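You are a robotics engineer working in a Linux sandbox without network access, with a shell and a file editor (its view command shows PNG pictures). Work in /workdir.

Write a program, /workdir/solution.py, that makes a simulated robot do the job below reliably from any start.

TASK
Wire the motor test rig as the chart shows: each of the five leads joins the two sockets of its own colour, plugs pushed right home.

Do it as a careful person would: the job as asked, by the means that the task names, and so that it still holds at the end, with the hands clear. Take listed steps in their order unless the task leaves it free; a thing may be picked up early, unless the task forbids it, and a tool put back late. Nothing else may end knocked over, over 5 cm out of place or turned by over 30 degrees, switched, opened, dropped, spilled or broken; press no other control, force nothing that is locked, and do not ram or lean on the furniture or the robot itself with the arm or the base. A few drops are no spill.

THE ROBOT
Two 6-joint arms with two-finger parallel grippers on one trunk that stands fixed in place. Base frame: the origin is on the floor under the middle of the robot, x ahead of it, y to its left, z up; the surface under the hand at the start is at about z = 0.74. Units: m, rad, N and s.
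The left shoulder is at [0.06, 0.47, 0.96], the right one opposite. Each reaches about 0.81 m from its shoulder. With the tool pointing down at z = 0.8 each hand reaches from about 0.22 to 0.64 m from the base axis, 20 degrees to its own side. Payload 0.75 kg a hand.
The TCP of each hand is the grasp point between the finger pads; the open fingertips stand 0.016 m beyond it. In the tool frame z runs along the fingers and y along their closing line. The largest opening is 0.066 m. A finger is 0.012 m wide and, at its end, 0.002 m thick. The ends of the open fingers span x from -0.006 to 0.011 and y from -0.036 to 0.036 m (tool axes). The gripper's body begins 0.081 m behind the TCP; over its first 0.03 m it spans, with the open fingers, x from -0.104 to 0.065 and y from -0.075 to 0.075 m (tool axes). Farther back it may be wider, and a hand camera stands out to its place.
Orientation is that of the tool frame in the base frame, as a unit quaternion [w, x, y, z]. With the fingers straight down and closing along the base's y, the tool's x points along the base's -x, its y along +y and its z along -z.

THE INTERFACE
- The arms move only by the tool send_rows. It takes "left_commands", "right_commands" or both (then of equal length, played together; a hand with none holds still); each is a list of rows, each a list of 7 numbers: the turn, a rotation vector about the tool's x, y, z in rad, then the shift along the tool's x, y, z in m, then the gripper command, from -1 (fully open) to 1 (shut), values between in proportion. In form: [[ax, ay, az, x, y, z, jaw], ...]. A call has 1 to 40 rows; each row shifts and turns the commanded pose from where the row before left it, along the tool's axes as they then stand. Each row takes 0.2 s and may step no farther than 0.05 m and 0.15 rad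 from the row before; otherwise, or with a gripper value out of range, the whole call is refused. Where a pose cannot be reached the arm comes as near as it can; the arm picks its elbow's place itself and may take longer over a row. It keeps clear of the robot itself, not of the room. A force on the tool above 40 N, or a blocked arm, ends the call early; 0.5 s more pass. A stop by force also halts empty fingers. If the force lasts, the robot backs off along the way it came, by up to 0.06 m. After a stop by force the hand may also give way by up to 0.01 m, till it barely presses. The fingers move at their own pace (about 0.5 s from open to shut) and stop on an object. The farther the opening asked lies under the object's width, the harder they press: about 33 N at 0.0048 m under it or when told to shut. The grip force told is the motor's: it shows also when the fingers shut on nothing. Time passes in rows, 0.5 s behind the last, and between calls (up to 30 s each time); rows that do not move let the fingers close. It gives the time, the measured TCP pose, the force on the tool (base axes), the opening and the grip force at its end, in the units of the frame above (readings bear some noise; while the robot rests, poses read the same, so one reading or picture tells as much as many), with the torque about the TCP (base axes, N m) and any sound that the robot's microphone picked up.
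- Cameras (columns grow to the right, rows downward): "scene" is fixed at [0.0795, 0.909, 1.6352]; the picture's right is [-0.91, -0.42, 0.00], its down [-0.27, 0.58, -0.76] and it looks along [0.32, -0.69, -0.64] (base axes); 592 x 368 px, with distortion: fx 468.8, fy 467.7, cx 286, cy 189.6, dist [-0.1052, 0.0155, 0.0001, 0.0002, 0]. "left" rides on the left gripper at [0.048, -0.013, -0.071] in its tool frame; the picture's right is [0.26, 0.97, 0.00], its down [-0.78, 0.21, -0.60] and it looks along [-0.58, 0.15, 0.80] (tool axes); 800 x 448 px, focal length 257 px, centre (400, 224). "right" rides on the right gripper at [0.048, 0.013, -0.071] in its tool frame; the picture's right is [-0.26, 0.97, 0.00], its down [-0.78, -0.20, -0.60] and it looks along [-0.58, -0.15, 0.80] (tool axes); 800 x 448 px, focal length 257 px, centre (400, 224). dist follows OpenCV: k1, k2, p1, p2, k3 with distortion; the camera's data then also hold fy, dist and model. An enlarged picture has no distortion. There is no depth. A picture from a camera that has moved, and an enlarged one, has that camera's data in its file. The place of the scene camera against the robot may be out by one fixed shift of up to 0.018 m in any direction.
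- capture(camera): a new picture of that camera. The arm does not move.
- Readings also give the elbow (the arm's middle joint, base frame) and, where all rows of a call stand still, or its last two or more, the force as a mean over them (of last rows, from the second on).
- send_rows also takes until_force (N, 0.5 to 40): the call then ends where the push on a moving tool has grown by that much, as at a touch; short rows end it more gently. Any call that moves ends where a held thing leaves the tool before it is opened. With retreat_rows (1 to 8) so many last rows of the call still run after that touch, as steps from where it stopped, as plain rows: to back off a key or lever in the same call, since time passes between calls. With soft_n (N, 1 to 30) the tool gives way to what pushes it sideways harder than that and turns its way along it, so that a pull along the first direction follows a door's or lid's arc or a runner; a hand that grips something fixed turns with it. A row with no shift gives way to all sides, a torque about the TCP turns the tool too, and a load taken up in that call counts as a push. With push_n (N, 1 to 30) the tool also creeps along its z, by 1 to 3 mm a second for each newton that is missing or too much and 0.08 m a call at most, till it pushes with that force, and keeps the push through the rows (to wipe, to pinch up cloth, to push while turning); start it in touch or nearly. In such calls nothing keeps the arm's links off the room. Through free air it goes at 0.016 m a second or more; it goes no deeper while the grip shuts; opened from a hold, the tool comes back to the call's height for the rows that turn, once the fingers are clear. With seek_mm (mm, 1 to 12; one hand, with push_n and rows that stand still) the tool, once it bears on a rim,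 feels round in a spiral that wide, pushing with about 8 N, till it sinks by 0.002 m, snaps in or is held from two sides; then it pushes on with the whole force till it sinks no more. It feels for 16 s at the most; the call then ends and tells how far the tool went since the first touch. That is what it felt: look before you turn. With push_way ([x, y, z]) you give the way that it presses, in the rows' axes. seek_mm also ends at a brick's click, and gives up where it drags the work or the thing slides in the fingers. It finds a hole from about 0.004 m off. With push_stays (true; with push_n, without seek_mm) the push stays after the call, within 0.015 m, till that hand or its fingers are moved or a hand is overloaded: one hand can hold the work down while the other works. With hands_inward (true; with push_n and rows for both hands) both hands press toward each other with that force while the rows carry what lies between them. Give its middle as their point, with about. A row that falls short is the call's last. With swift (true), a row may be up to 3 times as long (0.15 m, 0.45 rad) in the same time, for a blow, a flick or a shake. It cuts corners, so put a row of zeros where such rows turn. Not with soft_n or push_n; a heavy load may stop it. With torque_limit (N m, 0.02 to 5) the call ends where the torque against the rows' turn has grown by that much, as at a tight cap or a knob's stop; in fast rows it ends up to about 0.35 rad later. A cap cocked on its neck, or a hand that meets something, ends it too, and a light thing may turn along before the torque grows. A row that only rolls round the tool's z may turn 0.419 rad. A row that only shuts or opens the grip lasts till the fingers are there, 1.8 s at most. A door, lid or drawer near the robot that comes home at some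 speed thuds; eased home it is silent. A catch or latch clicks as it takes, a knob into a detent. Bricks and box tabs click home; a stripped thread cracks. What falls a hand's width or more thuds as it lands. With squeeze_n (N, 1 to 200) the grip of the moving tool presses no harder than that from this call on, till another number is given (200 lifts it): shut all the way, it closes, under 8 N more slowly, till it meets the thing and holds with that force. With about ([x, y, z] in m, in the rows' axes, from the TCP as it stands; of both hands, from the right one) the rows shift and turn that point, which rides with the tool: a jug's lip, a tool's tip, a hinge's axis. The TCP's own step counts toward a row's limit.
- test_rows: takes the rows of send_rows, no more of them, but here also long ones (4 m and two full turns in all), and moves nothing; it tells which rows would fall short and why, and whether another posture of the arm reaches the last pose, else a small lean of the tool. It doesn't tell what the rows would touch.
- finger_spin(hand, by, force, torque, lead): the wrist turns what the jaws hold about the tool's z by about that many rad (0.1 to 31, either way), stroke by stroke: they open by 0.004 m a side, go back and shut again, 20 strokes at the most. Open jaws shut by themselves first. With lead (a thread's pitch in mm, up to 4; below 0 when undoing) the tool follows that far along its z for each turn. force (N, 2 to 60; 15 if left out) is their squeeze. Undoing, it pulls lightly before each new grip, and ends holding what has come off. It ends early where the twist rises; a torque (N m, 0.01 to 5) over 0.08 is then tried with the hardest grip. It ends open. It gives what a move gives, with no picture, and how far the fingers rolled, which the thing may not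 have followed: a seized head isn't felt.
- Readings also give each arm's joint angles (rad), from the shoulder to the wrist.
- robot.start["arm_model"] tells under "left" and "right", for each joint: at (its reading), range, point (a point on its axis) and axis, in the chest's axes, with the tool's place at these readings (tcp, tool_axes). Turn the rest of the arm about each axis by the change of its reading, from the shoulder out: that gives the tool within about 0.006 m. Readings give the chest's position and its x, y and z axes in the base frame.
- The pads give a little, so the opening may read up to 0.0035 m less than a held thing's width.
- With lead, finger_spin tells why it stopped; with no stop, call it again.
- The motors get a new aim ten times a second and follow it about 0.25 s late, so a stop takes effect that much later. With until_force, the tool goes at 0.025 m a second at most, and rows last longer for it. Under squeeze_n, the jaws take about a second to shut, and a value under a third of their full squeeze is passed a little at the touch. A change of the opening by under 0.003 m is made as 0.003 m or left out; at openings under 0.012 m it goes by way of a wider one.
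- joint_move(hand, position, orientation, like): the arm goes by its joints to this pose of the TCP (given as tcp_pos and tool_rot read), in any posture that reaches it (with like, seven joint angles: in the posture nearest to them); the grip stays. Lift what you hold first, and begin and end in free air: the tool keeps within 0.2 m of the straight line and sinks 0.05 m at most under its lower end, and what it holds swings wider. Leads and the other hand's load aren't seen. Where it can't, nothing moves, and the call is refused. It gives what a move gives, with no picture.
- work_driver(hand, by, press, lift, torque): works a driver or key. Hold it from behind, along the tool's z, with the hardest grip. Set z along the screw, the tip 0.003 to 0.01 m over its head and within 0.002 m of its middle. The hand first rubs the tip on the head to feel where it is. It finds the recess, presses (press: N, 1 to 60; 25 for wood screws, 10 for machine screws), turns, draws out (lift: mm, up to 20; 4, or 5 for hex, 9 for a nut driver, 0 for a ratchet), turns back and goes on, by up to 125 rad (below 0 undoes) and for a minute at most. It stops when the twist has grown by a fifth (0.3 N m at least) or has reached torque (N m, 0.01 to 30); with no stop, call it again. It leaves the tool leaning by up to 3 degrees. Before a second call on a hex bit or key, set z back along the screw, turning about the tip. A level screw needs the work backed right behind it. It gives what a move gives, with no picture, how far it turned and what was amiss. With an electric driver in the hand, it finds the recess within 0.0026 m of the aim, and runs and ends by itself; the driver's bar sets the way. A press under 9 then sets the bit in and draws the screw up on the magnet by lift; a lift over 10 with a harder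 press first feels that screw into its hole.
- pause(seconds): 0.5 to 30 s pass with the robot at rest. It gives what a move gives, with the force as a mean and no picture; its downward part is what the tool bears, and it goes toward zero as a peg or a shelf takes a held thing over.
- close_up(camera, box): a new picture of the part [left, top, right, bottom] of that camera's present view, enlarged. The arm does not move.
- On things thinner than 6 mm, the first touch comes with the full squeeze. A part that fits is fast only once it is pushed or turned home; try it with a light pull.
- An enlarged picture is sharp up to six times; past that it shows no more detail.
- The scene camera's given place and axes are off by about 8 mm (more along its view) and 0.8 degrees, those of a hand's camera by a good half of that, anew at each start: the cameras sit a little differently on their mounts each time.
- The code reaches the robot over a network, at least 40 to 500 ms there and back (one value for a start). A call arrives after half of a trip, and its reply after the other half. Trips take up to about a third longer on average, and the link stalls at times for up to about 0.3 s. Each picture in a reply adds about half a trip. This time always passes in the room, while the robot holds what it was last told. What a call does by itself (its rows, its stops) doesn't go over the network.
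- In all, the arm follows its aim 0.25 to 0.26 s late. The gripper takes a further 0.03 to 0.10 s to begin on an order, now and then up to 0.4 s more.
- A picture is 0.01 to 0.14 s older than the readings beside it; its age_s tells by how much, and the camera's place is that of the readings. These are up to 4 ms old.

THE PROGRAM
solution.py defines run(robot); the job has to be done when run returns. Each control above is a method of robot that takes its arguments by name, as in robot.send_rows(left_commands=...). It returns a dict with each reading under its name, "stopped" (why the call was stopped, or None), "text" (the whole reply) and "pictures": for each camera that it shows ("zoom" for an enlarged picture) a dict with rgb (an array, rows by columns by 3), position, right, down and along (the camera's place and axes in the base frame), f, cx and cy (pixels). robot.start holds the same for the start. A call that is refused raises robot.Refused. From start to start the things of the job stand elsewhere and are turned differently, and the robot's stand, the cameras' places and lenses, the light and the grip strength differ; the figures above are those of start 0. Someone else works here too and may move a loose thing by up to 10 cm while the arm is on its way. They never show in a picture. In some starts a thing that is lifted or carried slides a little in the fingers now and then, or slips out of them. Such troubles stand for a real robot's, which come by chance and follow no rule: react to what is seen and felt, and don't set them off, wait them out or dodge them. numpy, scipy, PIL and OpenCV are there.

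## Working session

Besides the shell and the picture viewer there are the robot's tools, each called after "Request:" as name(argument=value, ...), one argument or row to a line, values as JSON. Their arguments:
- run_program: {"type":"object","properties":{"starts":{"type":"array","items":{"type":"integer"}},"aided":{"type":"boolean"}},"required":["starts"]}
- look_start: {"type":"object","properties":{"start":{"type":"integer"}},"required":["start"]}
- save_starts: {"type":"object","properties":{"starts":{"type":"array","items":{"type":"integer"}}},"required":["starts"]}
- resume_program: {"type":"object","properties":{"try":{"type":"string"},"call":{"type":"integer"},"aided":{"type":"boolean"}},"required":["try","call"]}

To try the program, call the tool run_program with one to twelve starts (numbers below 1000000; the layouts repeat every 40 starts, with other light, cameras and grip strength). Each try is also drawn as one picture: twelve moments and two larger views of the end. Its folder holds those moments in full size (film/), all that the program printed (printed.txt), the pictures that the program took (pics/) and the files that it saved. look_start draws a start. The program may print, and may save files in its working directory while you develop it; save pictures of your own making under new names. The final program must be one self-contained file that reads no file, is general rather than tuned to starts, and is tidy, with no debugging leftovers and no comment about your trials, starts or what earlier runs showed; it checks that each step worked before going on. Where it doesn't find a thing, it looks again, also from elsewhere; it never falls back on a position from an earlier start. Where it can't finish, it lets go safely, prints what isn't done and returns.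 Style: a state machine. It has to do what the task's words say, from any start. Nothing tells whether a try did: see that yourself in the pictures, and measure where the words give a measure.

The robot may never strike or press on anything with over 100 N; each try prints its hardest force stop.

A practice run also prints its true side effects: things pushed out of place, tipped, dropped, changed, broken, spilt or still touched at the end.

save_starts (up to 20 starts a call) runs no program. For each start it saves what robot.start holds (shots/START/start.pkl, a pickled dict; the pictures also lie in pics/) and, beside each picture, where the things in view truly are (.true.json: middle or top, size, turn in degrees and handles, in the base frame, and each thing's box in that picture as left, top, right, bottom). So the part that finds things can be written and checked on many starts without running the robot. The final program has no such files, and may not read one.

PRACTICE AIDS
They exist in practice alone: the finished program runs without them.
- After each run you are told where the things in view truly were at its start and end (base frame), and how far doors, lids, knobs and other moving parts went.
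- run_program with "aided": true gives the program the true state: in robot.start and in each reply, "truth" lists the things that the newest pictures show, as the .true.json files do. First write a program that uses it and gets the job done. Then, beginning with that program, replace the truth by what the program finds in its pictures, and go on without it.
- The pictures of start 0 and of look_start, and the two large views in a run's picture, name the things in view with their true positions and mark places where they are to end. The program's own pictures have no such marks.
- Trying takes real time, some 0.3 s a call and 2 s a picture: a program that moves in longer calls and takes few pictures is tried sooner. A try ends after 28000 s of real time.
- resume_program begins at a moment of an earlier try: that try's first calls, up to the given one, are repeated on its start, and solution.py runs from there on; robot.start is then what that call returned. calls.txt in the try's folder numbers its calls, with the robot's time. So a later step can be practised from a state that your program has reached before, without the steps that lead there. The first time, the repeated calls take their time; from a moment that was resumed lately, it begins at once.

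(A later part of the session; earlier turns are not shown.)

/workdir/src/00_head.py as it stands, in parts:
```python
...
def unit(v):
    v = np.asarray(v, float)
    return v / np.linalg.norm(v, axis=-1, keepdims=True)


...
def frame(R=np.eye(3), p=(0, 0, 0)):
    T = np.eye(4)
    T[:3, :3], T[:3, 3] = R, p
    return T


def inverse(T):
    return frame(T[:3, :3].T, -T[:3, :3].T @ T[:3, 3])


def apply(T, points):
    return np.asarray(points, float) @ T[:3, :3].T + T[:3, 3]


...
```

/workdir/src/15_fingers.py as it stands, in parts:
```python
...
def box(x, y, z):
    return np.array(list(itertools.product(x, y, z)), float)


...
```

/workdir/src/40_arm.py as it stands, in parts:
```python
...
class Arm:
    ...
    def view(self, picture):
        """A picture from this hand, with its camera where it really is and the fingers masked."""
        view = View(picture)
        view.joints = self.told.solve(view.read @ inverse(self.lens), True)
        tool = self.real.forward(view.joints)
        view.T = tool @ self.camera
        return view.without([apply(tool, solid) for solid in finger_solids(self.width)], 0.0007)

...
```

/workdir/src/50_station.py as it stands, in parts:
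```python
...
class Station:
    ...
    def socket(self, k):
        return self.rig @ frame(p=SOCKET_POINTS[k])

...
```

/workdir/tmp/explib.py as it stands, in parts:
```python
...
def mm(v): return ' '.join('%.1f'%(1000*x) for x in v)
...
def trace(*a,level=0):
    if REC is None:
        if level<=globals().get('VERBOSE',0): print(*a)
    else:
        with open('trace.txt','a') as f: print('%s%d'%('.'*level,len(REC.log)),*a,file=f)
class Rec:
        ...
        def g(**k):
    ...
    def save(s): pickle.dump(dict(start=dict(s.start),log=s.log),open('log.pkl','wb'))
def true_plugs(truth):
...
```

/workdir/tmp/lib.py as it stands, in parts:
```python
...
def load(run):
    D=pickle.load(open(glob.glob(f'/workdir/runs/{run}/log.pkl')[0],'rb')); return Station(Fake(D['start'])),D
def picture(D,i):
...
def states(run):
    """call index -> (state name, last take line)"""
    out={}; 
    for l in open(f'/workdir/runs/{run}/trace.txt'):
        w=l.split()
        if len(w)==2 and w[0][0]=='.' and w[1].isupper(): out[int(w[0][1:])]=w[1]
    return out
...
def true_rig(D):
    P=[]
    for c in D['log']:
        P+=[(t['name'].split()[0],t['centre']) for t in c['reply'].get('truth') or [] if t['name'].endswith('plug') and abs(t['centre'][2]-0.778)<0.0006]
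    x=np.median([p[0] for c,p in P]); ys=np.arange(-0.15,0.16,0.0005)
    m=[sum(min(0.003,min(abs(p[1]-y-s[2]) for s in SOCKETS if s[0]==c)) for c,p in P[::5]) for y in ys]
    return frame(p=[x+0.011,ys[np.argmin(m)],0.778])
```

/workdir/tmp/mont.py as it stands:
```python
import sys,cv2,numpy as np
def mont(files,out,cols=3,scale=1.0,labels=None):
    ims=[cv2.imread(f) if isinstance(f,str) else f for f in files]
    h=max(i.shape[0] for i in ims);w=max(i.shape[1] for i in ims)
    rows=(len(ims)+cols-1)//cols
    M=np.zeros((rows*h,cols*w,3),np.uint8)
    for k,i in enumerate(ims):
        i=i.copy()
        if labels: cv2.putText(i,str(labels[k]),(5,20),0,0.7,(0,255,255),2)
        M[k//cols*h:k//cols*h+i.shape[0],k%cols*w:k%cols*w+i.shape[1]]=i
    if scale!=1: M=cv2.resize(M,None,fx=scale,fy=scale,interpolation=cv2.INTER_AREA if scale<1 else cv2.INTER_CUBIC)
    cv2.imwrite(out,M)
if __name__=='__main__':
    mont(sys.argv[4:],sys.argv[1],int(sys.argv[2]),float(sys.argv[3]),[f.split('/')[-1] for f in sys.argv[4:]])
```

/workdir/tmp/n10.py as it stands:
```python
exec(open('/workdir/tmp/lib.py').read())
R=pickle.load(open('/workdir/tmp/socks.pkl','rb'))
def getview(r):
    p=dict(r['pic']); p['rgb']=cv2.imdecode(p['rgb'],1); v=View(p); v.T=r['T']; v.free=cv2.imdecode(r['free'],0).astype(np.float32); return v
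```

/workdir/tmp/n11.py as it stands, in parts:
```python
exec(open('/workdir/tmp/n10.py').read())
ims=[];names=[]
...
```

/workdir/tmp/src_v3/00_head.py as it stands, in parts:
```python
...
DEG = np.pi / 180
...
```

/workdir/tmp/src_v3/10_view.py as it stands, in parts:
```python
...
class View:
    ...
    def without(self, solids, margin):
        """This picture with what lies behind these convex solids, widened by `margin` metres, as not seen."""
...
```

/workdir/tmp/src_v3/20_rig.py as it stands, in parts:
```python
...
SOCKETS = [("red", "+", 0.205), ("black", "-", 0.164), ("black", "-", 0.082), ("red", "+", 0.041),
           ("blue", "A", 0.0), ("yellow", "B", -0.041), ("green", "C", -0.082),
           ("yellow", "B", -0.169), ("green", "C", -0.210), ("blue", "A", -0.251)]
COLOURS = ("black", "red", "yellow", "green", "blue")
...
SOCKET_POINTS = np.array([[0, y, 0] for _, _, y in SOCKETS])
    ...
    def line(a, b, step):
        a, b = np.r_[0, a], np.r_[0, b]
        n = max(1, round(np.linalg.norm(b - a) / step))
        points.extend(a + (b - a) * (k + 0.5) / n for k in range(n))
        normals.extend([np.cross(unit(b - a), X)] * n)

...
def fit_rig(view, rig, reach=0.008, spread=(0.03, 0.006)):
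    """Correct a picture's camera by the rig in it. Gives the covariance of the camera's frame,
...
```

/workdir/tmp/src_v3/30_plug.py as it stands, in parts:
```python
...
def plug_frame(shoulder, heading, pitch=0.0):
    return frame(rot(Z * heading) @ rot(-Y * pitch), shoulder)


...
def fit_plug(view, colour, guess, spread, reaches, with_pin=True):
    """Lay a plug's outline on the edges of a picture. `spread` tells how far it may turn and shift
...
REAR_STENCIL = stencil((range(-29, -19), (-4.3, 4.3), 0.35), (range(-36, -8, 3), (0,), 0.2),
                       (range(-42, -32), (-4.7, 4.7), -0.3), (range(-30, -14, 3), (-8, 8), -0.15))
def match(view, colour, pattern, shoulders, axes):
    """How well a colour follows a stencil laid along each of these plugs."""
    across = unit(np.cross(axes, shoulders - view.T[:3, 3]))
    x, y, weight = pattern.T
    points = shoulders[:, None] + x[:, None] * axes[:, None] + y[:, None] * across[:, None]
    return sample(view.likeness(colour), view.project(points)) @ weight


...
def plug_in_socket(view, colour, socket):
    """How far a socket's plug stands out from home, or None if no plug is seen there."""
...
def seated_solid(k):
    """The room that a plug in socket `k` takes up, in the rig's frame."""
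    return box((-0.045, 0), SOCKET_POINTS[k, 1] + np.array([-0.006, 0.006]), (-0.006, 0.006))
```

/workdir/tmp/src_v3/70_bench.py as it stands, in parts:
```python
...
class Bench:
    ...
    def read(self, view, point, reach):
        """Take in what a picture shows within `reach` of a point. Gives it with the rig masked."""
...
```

View /workdir/tmp/o.png

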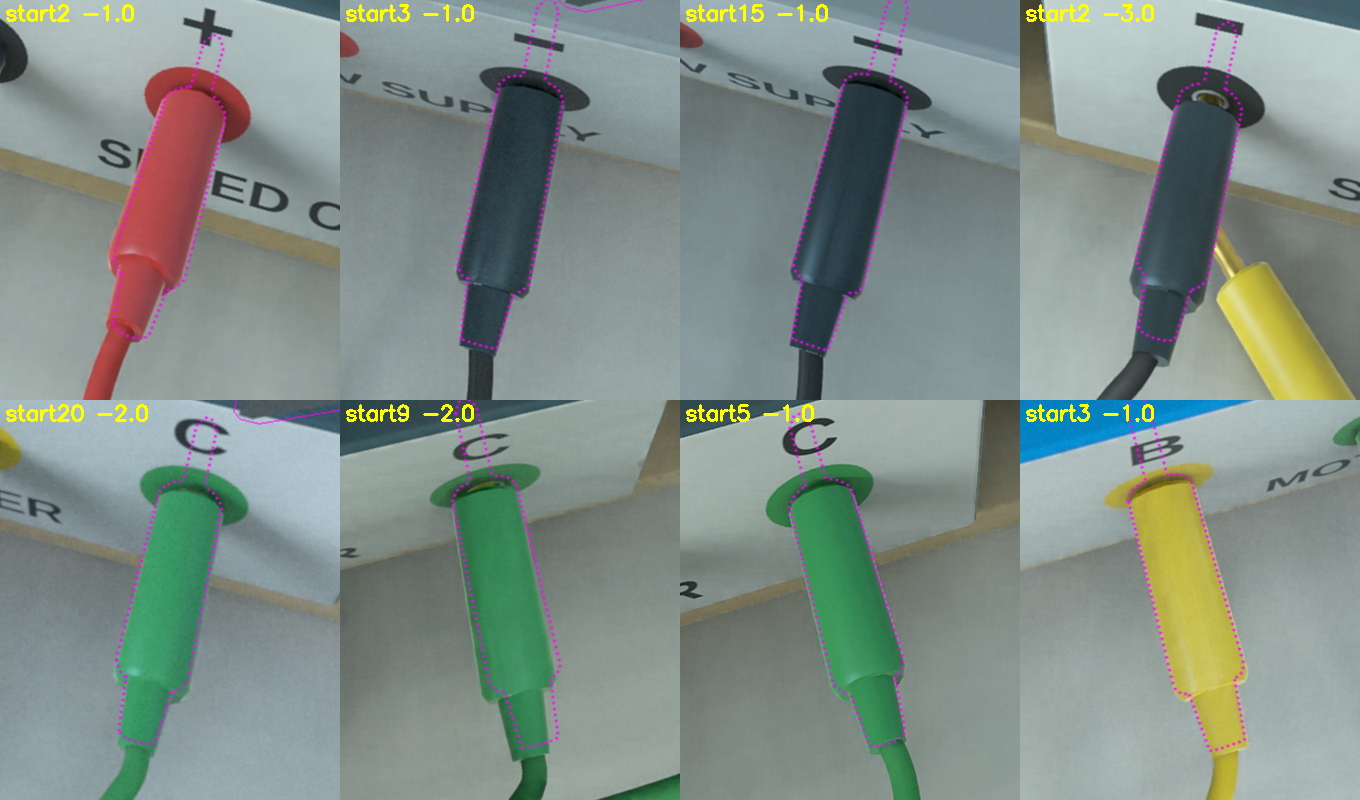

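```bash
cd /workdir && cat > tmp/n12.py <<'E'
exec(open('/workdir/tmp/n10.py').read())
import multiprocessing as mp
cv2.setNumThreads(1)
def est(view,colour,socket,pitch=0.015):
    outs, yaws = (g.ravel() for g in np.meshgrid(np.arange(-0.002, 0.0165, 0.001), np.arange(-18, 19, 2) * DEG))
    axes = np.c_[np.cos(yaws), np.sin(yaws), 0 * yaws] @ socket[:3, :3].T
    merits = match(view, colour, REAR_STENCIL, socket[:3, 3] - outs[:, None] * axes, axes) - yaws ** 2
    j=merits.argmax()
    guess = socket @ plug_frame(0 * X, yaws[j]) @ frame(p=-outs[j] * X)
    v2=view.without([apply(socket,box((-0.004,0.002),(-0.01,0.01),(-0.006,0.007)))],0)
    plug, share = fit_plug(v2, colour, guess, [1e-3, pitch, 0.04, 0.003, 0.0007, 0.0003], (0.002, 0.001, 0.0007), with_pin=False)
    return -apply(inverse(socket), plug[:3, 3])[0], merits.max(), share, yaws[j]
def one(r):
    v=getview(r); col=SOCKETS[r['k']][0]; S=r['rig']@frame(p=SOCKET_POINTS[r['k']])
    old=plug_in_socket(v,col,S); a=est(v,col,S); b=est(v,col,S,0.002)
    vm=v.without([apply(r['rig'],seated_solid(k)) for k in r['seated']],0.001)
    cov=fit_rig(vm,r['rig'],0,(0.001,0.002)); v.T=vm.T
    c=est(v,col,S,0.002)
    d=unit(apply(S,-0.02*X)-v.T[:3,3])
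    return [r['state']=='CHECK',r['true'][0] if r['true'] is not None and abs(r['true'][1:]).max()<0.005 else np.nan,np.degrees(np.arcsin(d[0])),np.nan if old is None else old,a[0],b[0],c[0],a[1],a[2],a[3],cov is not None,COLOURS.index(col),r['seen']]
with mp.Pool(2) as P: A=np.array(P.map(one,R,8),float)
np.save('/workdir/tmp/outs.npy',A)
for chk,lo,hi in ((1,0,15),(1,15,25),(1,25,50),(0,0,90)):
    B=A[(A[:,0]==chk)&(A[:,1]==0)&(A[:,2]>lo)&(A[:,2]<=hi)]; e=B[:,3:7]
    print(chk,lo,len(B),'angle %.0f'%B[:,2].mean(),'mean',mm(np.nanmedian(e,0)),'sd',mm(np.nanstd(e,0)),'max',mm(np.nanmax(e,0)),'local fit',B[:,10].mean().round(2),'min merit',B[:,7].min().round(2),B[:,8].min().round(2))
for r,a in zip(R,A):
    if a[1]!=0 or a[6]>0.0012 and a[0]: print(r['run'][2:],r['i'],r['k'],int(a[0]),'true',mm([-a[1]]),'ang %.0f'%a[2],mm(a[3:7]),a[7:9].round(2),round(a[9]/DEG),a[10],a[12])
E
time OMP_NUM_THREADS=1 python3 tmp/n12.py
```

```text
socket 0.95 0.89 2.0 0.8
socket 0.89 0.82 -1.0 0.7
socket 0.79 0.71 2.0 0.9
socket 0.89 0.8 0.0 0.1
socket 1.0 0.8 0.0 0.7
socket 1.0 0.89 1.0 0.6
socket 0.99 0.83 1.0 -0.0
socket 0.98 0.71 2.0 -0.0
socket 0.98 0.79 0.0 -0.2
socket 0.97 0.68 0.0 -0.8
socket 1.0 0.92 0.0 0.3
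socket 0.97 0.92 1.0 0.7
socket 0.99 0.86 1.0 0.9
socket 1.0 0.82 -1.0 0.4
socket 0.98 0.84 0.0 -0.3
socket 0.97 0.88 1.0 0.2
socket 1.0 0.82 -2.0 0.2
socket 1.0 0.79 -2.0 -1.1
socket 1.0 0.76 -2.0 -0.5
socket 1.0 0.86 -2.0 -0.3
socket 0.96 0.8 -1.0 -0.6
socket 0.96 0.81 -1.0 -0.5
socket 1.0 0.93 1.0 0.9
socket 0.99 0.84 1.0 1.2
socket 1.0 0.8 -2.0 -0.5
socket 0.93 0.81 -2.0 -0.6
socket 0.89 0.84 -1.0 0.1
socket 1.0 0.96 -1.0 0.5
socket 1.0 0.94 0.0 0.7
socket 1.0 0.86 0.0 0.7
socket 1.0 0.81 -2.0 -0.9
socket 1.0 0.76 -2.0 -1.1
socket 1.0 0.9 -1.0 0.0
socket 1.0 0.91 -1.0 0.8
socket 1.0 0.78 -2.0 -1.2
socket 0.88 0.86 0.0 -0.2
socket 0.9 0.83 -2.0 -0.9
socket 1.0 0.91 -1.0 0.1
socket 1.0 0.95 -1.0 0.8
socket 1.0 0.83 -2.0 -0.9
socket 0.85 0.88 2.0 1.4
socket 0.92 0.9 1.0 0.4
socket 0.98 0.77 -2.0 -1.1
socket 0.94 0.88 0.0 -0.4
socket 0.92 0.79 -2.0 -1.2
socket 1.0 0.89 0.0 0.9
socket 0.92 0.86 1.0 0.5
socket 1.0 0.96 0.0 0.2
socket 0.98 0.84 -2.0 -0.3
socket 0.98 0.91 1.0 0.5
socket 0.99 0.92 1.0 0.8
socket 0.87 0.74 1.0 0.0
socket 0.89 0.77 -2.0 -0.2
socket 1.0 0.79 0.0 0.4
socket 0.99 0.79 1.0 1.2
socket 1.0 0.86 1.0 0.3
socket 1.0 0.97 0.0 0.7
socket 1.0 0.87 0.0 0.8
socket 1.0 0.81 -2.0 -1.2
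socket 1.0 0.75 -2.0 -1.1
socket 0.44 0.8 -2.0 -1.1
socket 0.97 0.86 0.0 0.4
socket 0.99 0.9 0.0 1.2
socket 1.0 0.72 0.0 1.2
socket 0.93 0.82 -2.0 -1.0
socket 0.89 0.79 -2.0 -1.5
socket 1.0 0.91 0.0 0.0
socket 0.99 0.88 1.0 0.2
socket 0.98 0.93 0.0 0.8
socket 1.0 0.88 -1.0 1.2
socket 1.0 0.83 -1.0 0.6
socket 1.0 0.74 -2.0 -1.2
socket 0.99 0.91 1.0 0.8
socket 1.0 0.88 -1.0 0.5
socket 0.98 0.9 0.0 0.5
socket 1.0 0.8 -2.0 -1.0
socket 0.98 0.77 -2.0 -1.0
socket 0.93 0.8 -1.0 0.3
socket 1.0 0.91 1.0 0.5
socket 1.0 0.79 -2.0 -0.8
socket 0.85 0.82 -2.0 -0.6
socket 0.92 0.88 -1.0 0.1
socket 0.98 0.85 0.0 0.4
socket 1.0 0.78 -2.0 -0.1
socket 1.0 0.9 0.0 0.2
socket 1.0 0.76 -2.0 -1.0
socket 1.0 0.81 -2.0 -0.8
socket 1.0 0.78 -2.0 -0.8
socket -0.12 0.08 -1.0 -1.7
socket 0.34 0.1 9.0 10.0
socket 0.99 0.82 -1.0 0.4
socket 1.0 0.89 2.0 0.6
socket 0.97 0.83 2.0 0.6
socket 1.0 0.91 -1.0 0.2
socket 0.98 0.85 1.0 1.0
socket 1.0 0.8 -2.0 -0.9
socket 1.0 0.81 -2.0 -0.6
socket 0.99 0.93 1.0 -0.0
socket 0.98 0.72 1.0 -0.8
socket 0.99 0.84 0.0 0.6
socket 1.0 0.74 -1.0 -0.1
socket 0.99 0.76 2.0 0.9
socket 1.0 0.9 -1.0 0.2
socket 0.96 0.83 0.0 -0.3
socket 1.0 0.91 0.0 0.8
socket 1.0 0.87 1.0 -0.1
socket 1.0 0.87 1.0 -0.3
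socket 1.0 0.89 -2.0 -0.5
socket 0.93 0.79 -2.0 -0.8
socket 0.94 0.86 -1.0 -0.9
socket 1.0 0.83 -2.0 -0.9
socket 1.0 0.82 -2.0 -1.1
socket 0.94 0.81 -2.0 -0.8
socket 0.95 0.82 -1.0 0.1
socket 1.0 0.96 1.0 1.2
socket 1.0 0.94 -1.0 0.4
socket 0.99 0.95 2.0 0.8
socket 1.0 0.87 -1.0 0.8
socket 1.0 0.81 -2.0 -1.2
socket 1.0 0.78 -2.0 -0.7
socket 1.0 0.88 0.0 0.2
socket 1.0 0.88 0.0 -0.0
socket 1.0 0.89 0.0 0.8
socket 1.0 0.8 -2.0 -1.0
socket 0.89 0.89 0.0 -0.4
socket 0.9 0.94 0.0 -0.1
socket 1.0 0.92 -1.0 0.4
socket 1.0 0.93 0.0 0.2
socket 0.89 0.84 0.0 0.0
socket 1.0 0.83 0.0 0.5
socket 0.96 0.81 0.0 0.2
socket 1.0 0.67 -1.0 -0.0
socket 0.96 0.8 3.0 1.1
socket 0.98 0.87 0.0 0.5
socket 0.98 0.75 1.0 1.2
socket 1.0 0.82 -2.0 -0.7
socket 1.0 0.92 -2.0 -0.3
socket 0.97 0.85 0.0 1.2
socket 1.0 0.72 0.0 1.0
socket 1.0 0.8 -1.0 0.8
socket 1.0 0.88 -1.0 0.6
socket 0.99 0.82 -1.0 0.2
socket 0.89 0.82 2.0 0.5
socket 0.92 0.8 1.0 0.3
socket 0.99 0.81 0.0 0.8
socket 0.89 0.85 2.0 0.3
socket 0.92 0.8 1.0 0.9
socket 1.0 0.75 -2.0 -1.0
socket 0.93 0.86 1.0 0.8
socket 0.94 0.92 0.0 -0.2
socket 1.0 0.89 1.0 0.3
socket 1.0 0.85 0.0 0.8
socket 0.97 0.86 -2.0 -0.3
socket 0.91 0.86 1.0 0.2
socket 1.0 0.89 2.0 0.5
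socket 1.0 0.94 -1.0 0.7
socket 1.0 0.92 1.0 0.9
socket 1.0 0.78 -2.0 -0.8
socket 1.0 0.82 -2.0 -0.9
socket 1.0 0.77 -2.0 -0.9
socket 0.99 0.91 2.0 0.3
socket 1.0 0.94 -1.0 0.8
socket 1.0 0.93 1.0 0.4
socket 1.0 0.9 -2.0 -0.3
socket 0.94 0.8 -2.0 -0.7
socket 0.92 0.81 -2.0 -1.1
socket 1.0 0.93 0.0 0.6
socket 1.0 0.96 -1.0 0.6
socket 0.94 0.86 -1.0 -0.2
socket 0.98 0.87 0.0 0.6
socket 0.99 0.95 1.0 0.3
socket 1.0 0.85 0.0 0.3
socket 0.98 0.9 -1.0 0.0
socket 0.98 0.85 2.0 0.8
socket 1.0 0.95 -1.0 1.0
socket 1.0 0.83 -2.0 -1.1
socket -0.1 0.0 -2.0 -2.0
socket -0.1 0.0 14.0 14.0
socket 1.0 0.92 -2.0 -0.3
socket 0.98 0.81 1.0 0.4
socket 1.0 0.9 -2.0 -0.4
socket 0.88 0.9 -2.0 -0.7
socket 0.94 0.87 -1.0 0.2
socket 0.98 0.94 0.0 -0.0
socket 0.99 0.8 1.0 0.9
socket 1.0 0.87 1.0 -0.1
socket 1.0 0.88 -1.0 0.5
socket 0.98 0.86 1.0 0.8
socket 0.94 0.86 1.0 -0.0
socket 1.0 0.67 0.0 0.6
socket 0.98 0.79 2.0 0.5
socket 0.98 0.76 0.0 0.9
socket 1.0 0.78 -2.0 -0.8
socket 1.0 0.83 -2.0 -0.8
socket 0.99 0.82 -1.0 0.3
socket 1.0 0.92 0.0 0.1
socket 1.0 0.93 -1.0 0.7
socket 0.96 0.83 2.0 0.5
socket 0.97 0.87 0.0 0.6
socket 0.98 0.89 1.0 0.8
socket 1.0 0.91 -1.0 0.5
socket 0.99 0.94 1.0 0.7
socket 1.0 0.84 0.0 1.4
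socket 1.0 0.93 -1.0 0.2
socket 1.0 0.87 -1.0 0.5
socket 1.0 0.82 -2.0 -1.0
socket 0.98 0.94 -1.0 0.6
socket 0.96 0.82 -2.0 -0.0
socket 1.0 0.82 -2.0 -0.9
socket 0.85 0.81 -2.0 -1.5
socket 0.89 0.87 -1.0 0.3
socket 1.0 0.93 -1.0 0.2
socket 1.0 0.93 0.0 0.8
socket 0.99 0.96 1.0 0.7
socket 1.0 0.83 0.0 1.2
socket 0.93 0.81 -2.0 -0.3
socket 0.99 0.85 2.0 1.2
socket 0.98 0.93 1.0 0.5
socket 1.0 0.96 -1.0 0.5
socket 0.98 0.87 1.0 0.6
socket 1.0 0.94 -1.0 0.2
socket 0.98 0.79 0.0 -0.3
socket 0.99 0.87 -1.0 0.6
socket 1.0 0.88 1.0 0.1
socket 1.0 0.86 2.0 0.4
socket 0.96 0.83 1.0 0.0
socket 0.97 0.88 2.0 1.2
socket 0.94 0.87 3.0 0.9
socket 0.93 0.82 -1.0 -0.3
socket 1.0 0.78 3.0 1.5
socket 0.93 0.8 1.0 0.3
socket 0.72 0.93 3.0 1.0
socket 0.94 0.78 -2.0 -1.0
socket 0.75 0.92 2.0 0.4
socket 0.89 0.85 1.0 0.1
socket 1.0 0.84 0.0 0.8
socket 0.98 0.86 1.0 0.3
socket 1.0 0.9 -1.0 0.6
socket 0.97 0.72 1.0 0.9
socket 1.0 0.81 0.0 1.1
socket 1.0 0.89 1.0 0.8
socket 1.0 0.94 -1.0 0.7
socket 1.0 0.88 -1.0 0.6
socket 1.0 0.81 -2.0 -1.0
socket 1.0 0.79 -2.0 -1.2
socket 1.0 0.89 -2.0 -0.3
socket 0.97 0.88 1.0 0.1
socket 0.98 0.85 1.0 0.7
socket 1.0 0.82 -2.0 -0.6
socket 0.86 0.8 -2.0 -0.8
socket 0.87 0.81 -2.0 -0.9
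socket 1.0 0.8 -2.0 -0.9
socket 1.0 0.78 -2.0 -1.1
socket 1.0 0.95 0.0 0.5
socket 1.0 0.91 0.0 1.8
socket 1.0 0.85 -1.0 0.6
socket 1.0 0.71 -1.0 0.3
socket 0.96 0.75 2.0 0.4
socket 0.93 0.8 0.0 0.6
socket 0.95 0.86 0.0 0.1
socket 1.0 0.81 -2.0 -1.2
socket 0.89 0.89 -1.0 -0.0
socket 0.9 0.83 -1.0 0.2
socket 0.99 0.89 1.0 0.3
socket 0.93 0.83 1.0 0.1
socket 0.99 0.9 1.0 0.2
socket 1.0 0.95 -1.0 0.5
socket 1.0 0.85 0.0 0.8
socket 0.99 0.96 0.0 0.8
socket 0.93 0.8 0.0 -0.5
socket 0.99 0.88 2.0 1.0
socket 0.98 0.92 0.0 0.3
socket 1.0 0.79 -2.0 -0.8
socket 1.0 0.81 -2.0 -1.2
socket 1.0 0.71 0.0 0.7
socket 0.95 0.73 3.0 1.4
socket 0.96 0.84 1.0 0.2
socket 1.0 0.9 0.0 0.6
socket 0.96 0.94 0.0 0.4
socket 0.85 0.45 4.0 1.2
socket 0.45 0.23 11.0 9.7
socket 0.43 0.26 10.0 9.9
socket 1.0 0.79 -2.0 0.2
socket 1.0 0.79 -2.0 -1.1
socket 0.44 0.54 5.0 2.3
socket 0.91 0.75 -2.0 0.5
socket 1.0 0.75 -2.0 -1.0
socket 0.45 0.49 7.0 4.4
socket 1.0 0.76 -2.0 -1.4
socket 0.45 0.6 6.0 4.2
socket 0.51 0.4 10.0 9.6
socket 0.64 0.76 -2.0 -0.8
socket 1.0 0.8 -2.0 -1.3
socket 0.75 0.84 1.0 0.4
socket 0.88 0.74 -2.0 -0.5
socket 0.89 0.84 2.0 0.7
socket 1.0 0.8 -2.0 -1.1
socket 0.83 0.81 -2.0 -1.5
socket 1.0 0.83 1.0 0.3
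socket 1.0 0.91 -1.0 0.4
socket 1.0 0.95 0.0 0.4
socket 0.8 0.73 -2.0 -0.7
socket 1.0 0.94 1.0 0.4
socket 0.98 0.94 0.0 0.2
socket 1.0 0.96 -1.0 -0.0
socket 0.99 0.89 0.0 0.4
socket 1.0 0.81 -2.0 -1.1
socket 0.97 0.8 -2.0 -1.1
socket 0.93 0.81 -2.0 -0.9
socket 1.0 0.91 0.0 0.5
socket 1.0 0.88 1.0 0.2
socket 1.0 0.96 -1.0 0.5
socket 1.0 0.76 1.0 1.2
socket 0.99 0.89 2.0 0.3
socket 0.99 0.89 -1.0 0.1
socket 1.0 0.95 3.0 5.0
socket 1.0 0.95 0.0 1.2
socket 1.0 0.93 1.0 1.8
socket 1.0 0.8 -2.0 -1.1
socket 0.96 0.78 -2.0 -0.7
socket 0.89 0.9 3.0 3.6
socket 0.87 0.81 0.0 -0.2
socket 0.98 0.94 -1.0 1.0
socket 1.0 0.95 -1.0 0.4
socket 1.0 0.85 0.0 0.7
socket 1.0 0.79 -2.0 -0.7
socket 1.0 0.77 -2.0 -1.0
socket 1.0 0.81 -2.0 -0.8
socket 1.0 0.8 -2.0 -0.8
socket 0.89 0.73 -1.0 0.5
socket 1.0 0.88 -2.0 -0.3
socket 0.99 0.76 1.0 0.6
socket 1.0 0.82 1.0 0.8
socket 0.88 0.88 -1.0 0.0
socket 0.9 0.87 0.0 0.4
socket 0.98 0.84 0.0 0.2
socket 0.97 0.76 -2.0 -0.9
socket 1.0 0.81 -2.0 -1.1
socket 1.0 0.8 -2.0 -1.0
socket 0.96 0.83 0.0 -0.3
socket 0.94 0.85 1.0 0.2
socket 0.98 0.91 -1.0 0.4
socket 0.98 0.82 1.0 0.4
socket 0.98 0.83 1.0 0.6
socket 1.0 0.82 1.0 -0.0
socket 0.98 0.86 0.0 0.8
socket 0.69 0.94 -2.0 0.6
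socket 0.34 0.26 8.0 7.8
socket 0.83 0.86 -1.0 -0.2
socket 0.78 0.86 0.0 0.1
socket 1.0 0.81 -2.0 -1.3
socket 1.0 0.8 -2.0 -0.9
socket 0.99 0.85 2.0 1.7
socket 1.0 0.88 0.0 1.2
socket 0.99 0.88 0.0 1.2
socket 0.96 0.81 0.0 -0.2
socket 0.95 0.81 0.0 -0.3
socket 0.99 0.86 0.0 -0.2
socket 0.95 0.89 0.0 0.3
socket 1.0 0.82 -2.0 -1.2
socket 1.0 0.8 -2.0 -1.1
socket 0.97 0.84 0.0 -0.1
socket 0.95 0.83 -2.0 0.4
socket 0.84 0.69 -1.0 0.8
socket 0.99 0.9 1.0 0.5
socket 0.98 0.83 0.0 0.6
socket 0.98 0.86 2.0 0.7
socket 1.0 0.91 0.0 -0.2
socket 1.0 0.79 -2.0 -0.6
socket 1.0 0.75 -2.0 -1.3
socket 1.0 0.85 -2.0 -0.2
socket 1.0 0.75 -2.0 -1.4
socket 1.0 0.78 -2.0 -1.2
socket 1.0 0.68 -1.0 0.1
socket 1.0 0.8 -1.0 0.7
socket 0.99 0.87 -1.0 0.7
socket 0.99 0.76 0.0 0.6
socket 1.0 0.84 -1.0 0.6
socket 1.0 0.91 0.0 0.6
socket 0.82 0.8 -2.0 -0.4
socket 0.89 0.86 2.0 0.4
socket 0.98 0.81 1.0 -0.3
socket 0.96 0.71 2.0 0.2
socket 1.0 0.81 -2.0 -0.9
socket 1.0 0.79 -2.0 -1.2
socket 1.0 0.9 10.0 9.7
socket 0.97 0.79 1.0 1.0
socket 1.0 0.81 0.0 0.7
socket 0.96 0.8 -1.0 0.5
socket 0.99 0.89 0.0 1.1
socket 0.91 0.76 2.0 0.5
socket -0.19 0.0 -2.0 -2.0
socket 0.88 0.82 -2.0 -1.0
socket 0.93 0.87 -1.0 0.3
socket 0.99 0.91 0.0 0.5
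socket 1.0 0.91 -1.0 0.3
socket 1.0 0.91 -1.0 0.3
socket 1.0 0.79 -2.0 -0.8
socket 1.0 0.78 -2.0 -1.1
socket 1.0 0.79 -2.0 -0.9
socket 1.0 0.93 -1.0 0.1
socket 1.0 0.85 -2.0 -0.2
socket 1.0 0.95 -1.0 0.6
socket 1.0 0.75 -2.0 -1.3
socket 1.0 0.77 -2.0 -0.8
socket 0.95 0.81 0.0 -0.3
socket 0.99 0.95 1.0 1.1
socket 0.99 0.89 2.0 1.3
socket 1.0 0.74 1.0 1.4
socket 0.97 0.91 1.0 0.2
socket 0.96 0.81 -1.0 -0.2
socket 1.0 0.95 0.0 0.7
socket 0.98 0.86 1.0 1.4
socket 0.99 0.85 1.0 0.2
socket 0.98 0.86 1.0 1.6
socket 1.0 0.82 -2.0 -1.1
socket 1.0 0.81 -2.0 -1.1
socket 1.0 0.8 0.0 0.3
socket 0.99 0.76 0.0 0.9
socket 0.85 0.85 0.0 0.5
socket 0.91 0.86 1.0 -0.5
socket 1.0 0.86 0.0 0.9
socket 0.98 0.78 2.0 0.7
socket 1.0 0.82 -1.0 -0.0
socket 1.0 0.79 -2.0 -0.9
socket 1.0 0.75 -2.0 -0.8
socket 1.0 0.8 -2.0 -1.1
socket 1.0 0.79 -2.0 -0.9
socket 1.0 0.8 -2.0 -0.8
socket 0.99 0.88 -1.0 0.7
socket 0.99 0.85 1.0 0.1
socket 0.99 0.69 2.0 0.9
socket 0.88 0.8 -2.0 -0.8
socket 0.93 0.8 -1.0 0.3
socket 1.0 0.94 1.0 0.4
socket 1.0 0.88 -1.0 0.4
socket 1.0 0.88 1.0 0.5
socket 1.0 0.76 -1.0 0.3
socket 1.0 0.8 -2.0 -0.8
socket 1.0 0.75 -2.0 -0.9
socket 1.0 0.94 -1.0 0.7
socket 1.0 0.87 -1.0 0.3
socket 1.0 0.77 -1.0 -1.2
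socket 1.0 0.75 -2.0 -0.9
socket 1.0 0.79 -2.0 -0.9
socket 1.0 0.74 0.0 1.0
socket 1.0 0.93 1.0 1.3
socket 0.97 0.84 2.0 1.1
socket 0.97 0.79 3.0 1.7
socket 1.0 0.96 1.0 1.6
socket 0.98 0.89 1.0 1.1
socket 0.94 0.83 -2.0 -0.9
socket 0.99 0.89 0.0 0.5
socket 0.99 0.94 0.0 0.3
socket 0.98 0.82 1.0 1.0
socket 1.0 0.81 -2.0 -0.5
socket 0.97 0.98 1.0 0.9
socket 0.99 0.85 1.0 0.0
socket 1.0 0.92 1.0 0.5
socket 0.97 0.86 1.0 0.7
socket 0.96 0.87 0.0 -0.0
socket 0.99 0.83 2.0 1.5
socket 0.99 0.66 1.0 1.3
socket 0.99 0.89 0.0 0.1
socket 0.99 0.94 2.0 1.0
socket 1.0 0.86 0.0 0.8
socket 1.0 0.9 -1.0 0.5
socket 1.0 0.9 -1.0 0.5
socket 1.0 0.81 -2.0 -1.1
socket 0.98 0.81 0.0 0.6
socket 0.99 0.95 1.0 0.2
socket 0.97 0.83 1.0 0.2
socket 0.89 0.81 -2.0 -0.8
socket 0.95 0.86 -1.0 0.0
socket 1.0 0.95 -1.0 0.2
socket 1.0 0.88 -2.0 0.1
socket 0.91 0.94 1.0 0.2
socket 0.93 0.73 -2.0 -1.4
socket 1.0 0.98 -1.0 0.6
socket -0.1 0.0 -2.0 -2.0
socket 1.0 0.95 -1.0 0.4
socket 0.87 0.95 1.0 0.3
socket 0.93 0.75 -2.0 -1.4
socket 1.0 0.92 -2.0 -0.3
socket 1.0 0.77 -2.0 -1.1
socket 1.0 0.8 -2.0 -1.0
socket 0.99 0.84 -1.0 0.6
socket 0.92 0.82 1.0 -0.5
socket 1.0 0.81 -2.0 -0.8
socket 0.92 0.82 -2.0 -0.8
socket 0.96 0.85 -1.0 0.1
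socket 0.99 0.86 2.0 0.8
socket 1.0 0.9 0.0 1.0
socket 0.99 0.92 2.0 1.0
socket 1.0 0.79 -1.0 0.4
socket 1.0 0.91 0.0 0.8
socket 0.99 0.86 1.0 0.4
socket 0.96 0.83 -2.0 0.2
socket 1.0 0.74 0.0 0.8
socket 0.99 0.96 1.0 0.7
socket 1.0 0.81 -2.0 -0.5
socket 0.89 0.78 -2.0 -0.9
socket 0.92 0.87 -1.0 0.4
socket 1.0 0.81 -2.0 -0.3
socket 0.95 0.88 1.0 0.4
socket 0.95 0.83 0.0 -0.0
socket 0.91 0.92 1.0 0.9
socket 0.95 0.73 3.0 1.7
socket 0.99 0.94 1.0 0.5
socket 0.88 0.88 -1.0 1.0
socket 0.99 0.89 0.0 0.3
socket 0.97 0.91 1.0 0.6
socket 0.93 0.85 0.0 0.6
socket 0.91 0.99 1.0 0.5
socket 0.98 0.91 0.0 0.4
socket 1.0 0.84 0.0 0.7
socket 0.98 0.82 2.0 0.2
socket 0.99 0.89 -1.0 0.4
socket 0.98 0.82 0.0 1.0
socket 0.99 0.94 1.0 0.7
socket 1.0 0.8 -2.0 -0.1
socket 1.0 0.94 1.0 0.4
socket 1.0 0.79 -2.0 -1.0
socket 1.0 0.81 -2.0 -1.1
socket 1.0 0.77 -2.0 -1.2
socket 1.0 0.81 -2.0 -1.2
socket 0.99 0.91 -1.0 0.5
socket 1.0 0.76 0.0 0.9
socket 1.0 0.81 -2.0 -0.7
socket 0.97 0.77 -2.0 -1.2
socket 0.96 0.82 -1.0 0.2
socket 0.99 0.9 0.0 0.3
socket 0.94 0.96 1.0 2.2
socket 1.0 0.94 0.0 0.5
socket 1.0 0.87 -1.0 0.7
socket 1.0 0.8 -2.0 -1.0
socket 1.0 0.78 0.0 0.9
socket 0.83 0.82 1.0 0.5
socket 1.0 0.84 2.0 1.3
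socket 0.99 0.87 1.0 0.2
socket 1.0 0.8 -2.0 -0.4
socket 0.84 0.81 -2.0 -0.6
socket 0.78 0.79 -2.0 -0.8
socket 1.0 0.91 -1.0 0.4
socket 0.98 0.87 1.0 0.3
socket 0.99 0.81 2.0 0.7
socket 0.92 0.76 0.0 -0.3
socket 1.0 0.82 1.0 -0.3
socket 0.98 0.93 0.0 0.7
socket 0.99 0.84 1.0 0.9
socket 0.7 0.87 2.0 1.0
socket 1.0 0.92 -1.0 0.8
socket 1.0 0.89 -1.0 0.7
socket 1.0 0.81 -2.0 -0.4
socket 1.0 0.84 1.0 0.5
socket 1.0 0.83 0.0 1.1
socket 1.0 0.9 -1.0 0.6
socket 0.91 0.83 1.0 0.5
socket 1.0 0.9 0.0 0.6
socket 1.0 0.81 1.0 1.1
socket 1.0 0.89 1.0 0.9
socket 1.0 0.92 -1.0 0.3
socket 1.0 0.74 -2.0 0.2
socket 1.0 0.81 -2.0 -1.1
socket 1.0 0.76 -2.0 -1.3
socket 1.0 0.78 -2.0 -0.9
socket 0.98 0.92 2.0 0.5
socket 1.0 0.81 0.0 0.6
socket 1.0 0.81 -2.0 -1.1
socket 0.94 0.88 -1.0 -0.0
socket 0.96 0.85 -2.0 -0.4
socket 0.99 0.94 0.0 0.2
socket 1.0 0.92 1.0 0.7
socket 1.0 0.95 -1.0 0.2
socket 1.0 0.89 -1.0 0.8
socket 1.0 0.8 -2.0 -1.1
socket 0.99 0.88 0.0 0.6
socket 0.98 0.86 -1.0 0.7
socket 1.0 0.81 1.0 0.7
socket 0.69 0.78 2.0 0.0
socket 0.72 0.53 5.0 3.4
socket 0.91 0.88 -1.0 -0.0
socket 0.9 0.82 1.0 0.0
socket 0.37 0.24 9.0 7.6
socket 0.56 0.72 -2.0 0.9
socket 1.0 0.79 -2.0 -0.9
socket 0.64 0.66 -2.0 -0.9
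socket 0.94 0.78 -1.0 -0.1
socket 0.86 0.82 2.0 0.4
socket 1.0 0.77 -1.0 0.8
socket 1.0 0.78 -2.0 -1.2
socket 0.93 0.93 0.0 1.4
socket 0.97 0.91 0.0 1.3
socket 1.0 0.79 -2.0 -1.3
socket 0.88 0.91 0.0 1.4
socket 1.0 0.75 -2.0 -1.2
socket 0.66 0.74 -2.0 -1.1
socket 1.0 0.81 -2.0 -1.1
1 0 167 angle 9 mean -0.9 0.0 0.0 0.0 sd 0.7 0.9 0.9 0.7 max 4.4 7.8 7.9 6.0 local fit 1.0 min merit 0.71 0.22
1 15 73 angle 22 mean 0.3 0.4 0.3 0.3 sd 0.4 0.3 0.3 0.2 max 1.3 1.4 1.2 0.7 local fit 1.0 min merit 0.89 0.84
1 25 55 angle 33 mean 0.5 0.8 0.4 0.5 sd 0.4 0.4 0.3 0.2 max 1.4 1.5 1.3 1.0 local fit 1.0 min merit 0.88 0.89
0 0 275 angle 39 mean 0.5 0.7 0.4 0.4 sd 0.7 0.9 0.8 0.8 max 9.6 9.9 9.7 10.1 local fit 0.98 min merit 0.77 0.34
6_start2 354 9 0 true 5.0 ang 17 5.0 5.0 4.9 4.9 [1.   0.97] 0 0.0 1.0
6_start2 471 2 1 true 3.0 ang 24 3.6 3.6 3.5 3.6 [0.89 0.95] 0 1.0 1.0
6_start2 491 3 1 true 1.0 ang 31 1.0 1.3 1.1 1.1 [0.98 0.94] 0 1.0 1.0
6_start2 520 3 1 true 1.0 ang 33 0.5 0.8 0.5 1.1 [1.   0.95] 0 1.0 1.0
6_start3 461 0 1 true 1.0 ang 10 -1.1 0.5 0.5 0.4 [1.   0.95] 2 1.0 1.0
6_start5 424 6 1 true 1.0 ang 22 1.2 1.3 1.2 1.1 [1.   0.93] 0 1.0 1.0
7_start11 102 5 0 true 8.0 ang 39 9.7 9.8 9.7 9.7 [1.   0.94] 0 1.0 1.0
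7_start11 508 8 0 true nan ang 27 nan 15.2 15.2 14.3 [0.35 0.  ] 18 1.0 1.0
7_start11 511 8 1 true nan ang 6 nan 11.4 11.4 12.5 [0.16 0.  ] 18 1.0 1.0
7_start11 514 8 1 true nan ang 3 nan 12.9 12.9 12.9 [0.52 0.  ] 6 0.0 1.0
7_start11 753 7 1 true 1.0 ang 9 -1.1 0.4 0.4 0.8 [1.   0.85] 0 1.0 1.0
7_start2 432 3 0 true 1.0 ang 42 1.6 1.9 1.6 1.2 [0.99 0.94] -2 1.0 1.0
7_start2 444 3 1 true 1.0 ang 32 1.2 1.4 1.1 1.3 [1.   0.95] -2 1.0 1.0
7_start3 115 1 0 true 1.0 ang 21 1.2 1.2 1.2 0.9 [0.98 0.95] -2 1.0 1.0
7_start3 549 1 1 true 1.0 ang 11 0.8 0.8 0.8 0.6 [0.93 0.95] 0 1.0 1.0
7_start3 568 7 1 true 1.0 ang 9 -1.2 1.0 1.0 1.3 [1.   0.97] 0 1.0 1.0
8_start10 548 8 1 true nan ang 10 nan -2.0 -2.0 -2.0 [-0.1  0. ] 0 1.0 1.0
8_start10 551 8 1 true nan ang 8 nan -2.0 -2.0 -2.0 [-0.1  0. ] 0 1.0 1.0
8_start10 554 8 1 true nan ang 3 nan -2.0 -2.0 -2.0 [-0.1  0. ] 0 1.0 1.0
8_start15 294 1 0 true 1.0 ang 33 0.6 0.6 0.5 0.7 [0.97 0.95] -2 1.0 1.0
8_start15 489 1 1 true 1.0 ang 9 -0.9 -0.3 -0.2 -0.3 [0.93 0.81] -2 1.0 1.0
8_start18 810 4 1 true 1.0 ang 32 2.2 2.4 2.1 1.9 [0.98 0.95] 2 1.0 1.0
8_start18 825 9 1 true -0.0 ang 9 0.4 4.4 4.4 6.0 [0.97 0.45] 2 1.0 1.0
8_start20 1063 4 1 true 1.0 ang 10 -1.1 0.5 0.5 0.5 [1.   0.98] 0 1.0 0.0
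8_start20 1069 6 1 true 2.0 ang 23 1.8 1.9 1.8 1.8 [1.   0.93] 0 0.0 1.0
8_start9 619 0 1 true -0.0 ang 10 3.4 7.8 7.9 3.5 [0.73 0.29] -2 1.0 1.0
8_start9 924 0 1 true -0.0 ang 10 -0.9 5.4 5.4 5.3 [0.71 0.22] -2 1.0 1.0
8_start9 940 6 1 true 2.0 ang 10 1.4 1.4 1.4 1.6 [1.   0.92] -2 1.0 1.0
8_start9 946 8 1 true 1.0 ang 10 4.2 1.2 1.2 1.1 [0.99 0.87] -4 1.0 1.0
8_start9 1186 2 1 true 1.0 ang 33 0.7 0.8 0.7 1.0 [0.89 0.93] 0 1.0 1.0
8_start9 1196 6 1 true 2.0 ang 10 1.4 1.3 1.4 1.7 [1.   0.91] -2 1.0 1.0
real	0m20.037s
user	0m35.172s
sys	0m4.166s
```

```bash
cd /workdir && sed -i "s/globals().get('VERBOSE',0)/globals().get('VERBOSE',-1)/" tmp/explib.py && cat > tmp/n13.py <<'E'
exec(open('/workdir/tmp/lib.py').read())
# initial layouts from truth, in plan view (robot at the bottom)
BGR=dict(black=(0,0,0),red=(0,0,220),yellow=(0,190,220),green=(0,160,0),blue=(220,80,0))
ims=[];names=[]
for d in sorted(glob.glob('/workdir/runs/'+sys.argv[1]),key=lambda d:int(d.split('start')[-1])):
    run=os.path.basename(d); st,D=load(run); TR=true_rig(D); S=states(run); first=min(i for i,s in S.items() if s in('TAKE','FETCH'))
    im=np.full((170,400,3),255,np.uint8); px=lambda p:(int(200-p[1]*420),int(10+(0.57-p[0])*420))
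    for c,_,y in SOCKETS: cv2.circle(im,px(apply(TR,[0,y,0])),3,BGR[c],-1)
    cv2.line(im,px([TR[0,3],.45]),px([TR[0,3],-.45]),(150,150,150),1)
    P={}
    for c in D['log'][:first]:
        for col,F in true_plugs(c['reply'].get('truth') or []): P[col,round(F[1,3]*20)]=F
    for (col,_),F in P.items():
        cv2.line(im,px(apply(F,[-.03,0,0])),px(apply(F,[0.01,0,0])),BGR[col],4,cv2.LINE_AA)
        for (c2,_),G in P.items():
            if c2==col: cv2.line(im,px(apply(F,[-.038,0,0])),px(apply(G,[-.038,0,0])),BGR[col],1,cv2.LINE_AA)
    cv2.rectangle(im,(0,0),(399,169),(0,0,0),1); cv2.putText(im,run.split('start')[-1],(370,160),0,0.5,(0,0,0),1)
    ims.append(im); names.append('')
mont(ims,'/workdir/tmp/o.png',4,1,names)
E
python3 tmp/n13.py '01[78]_*'
```

```text
(no output)
```

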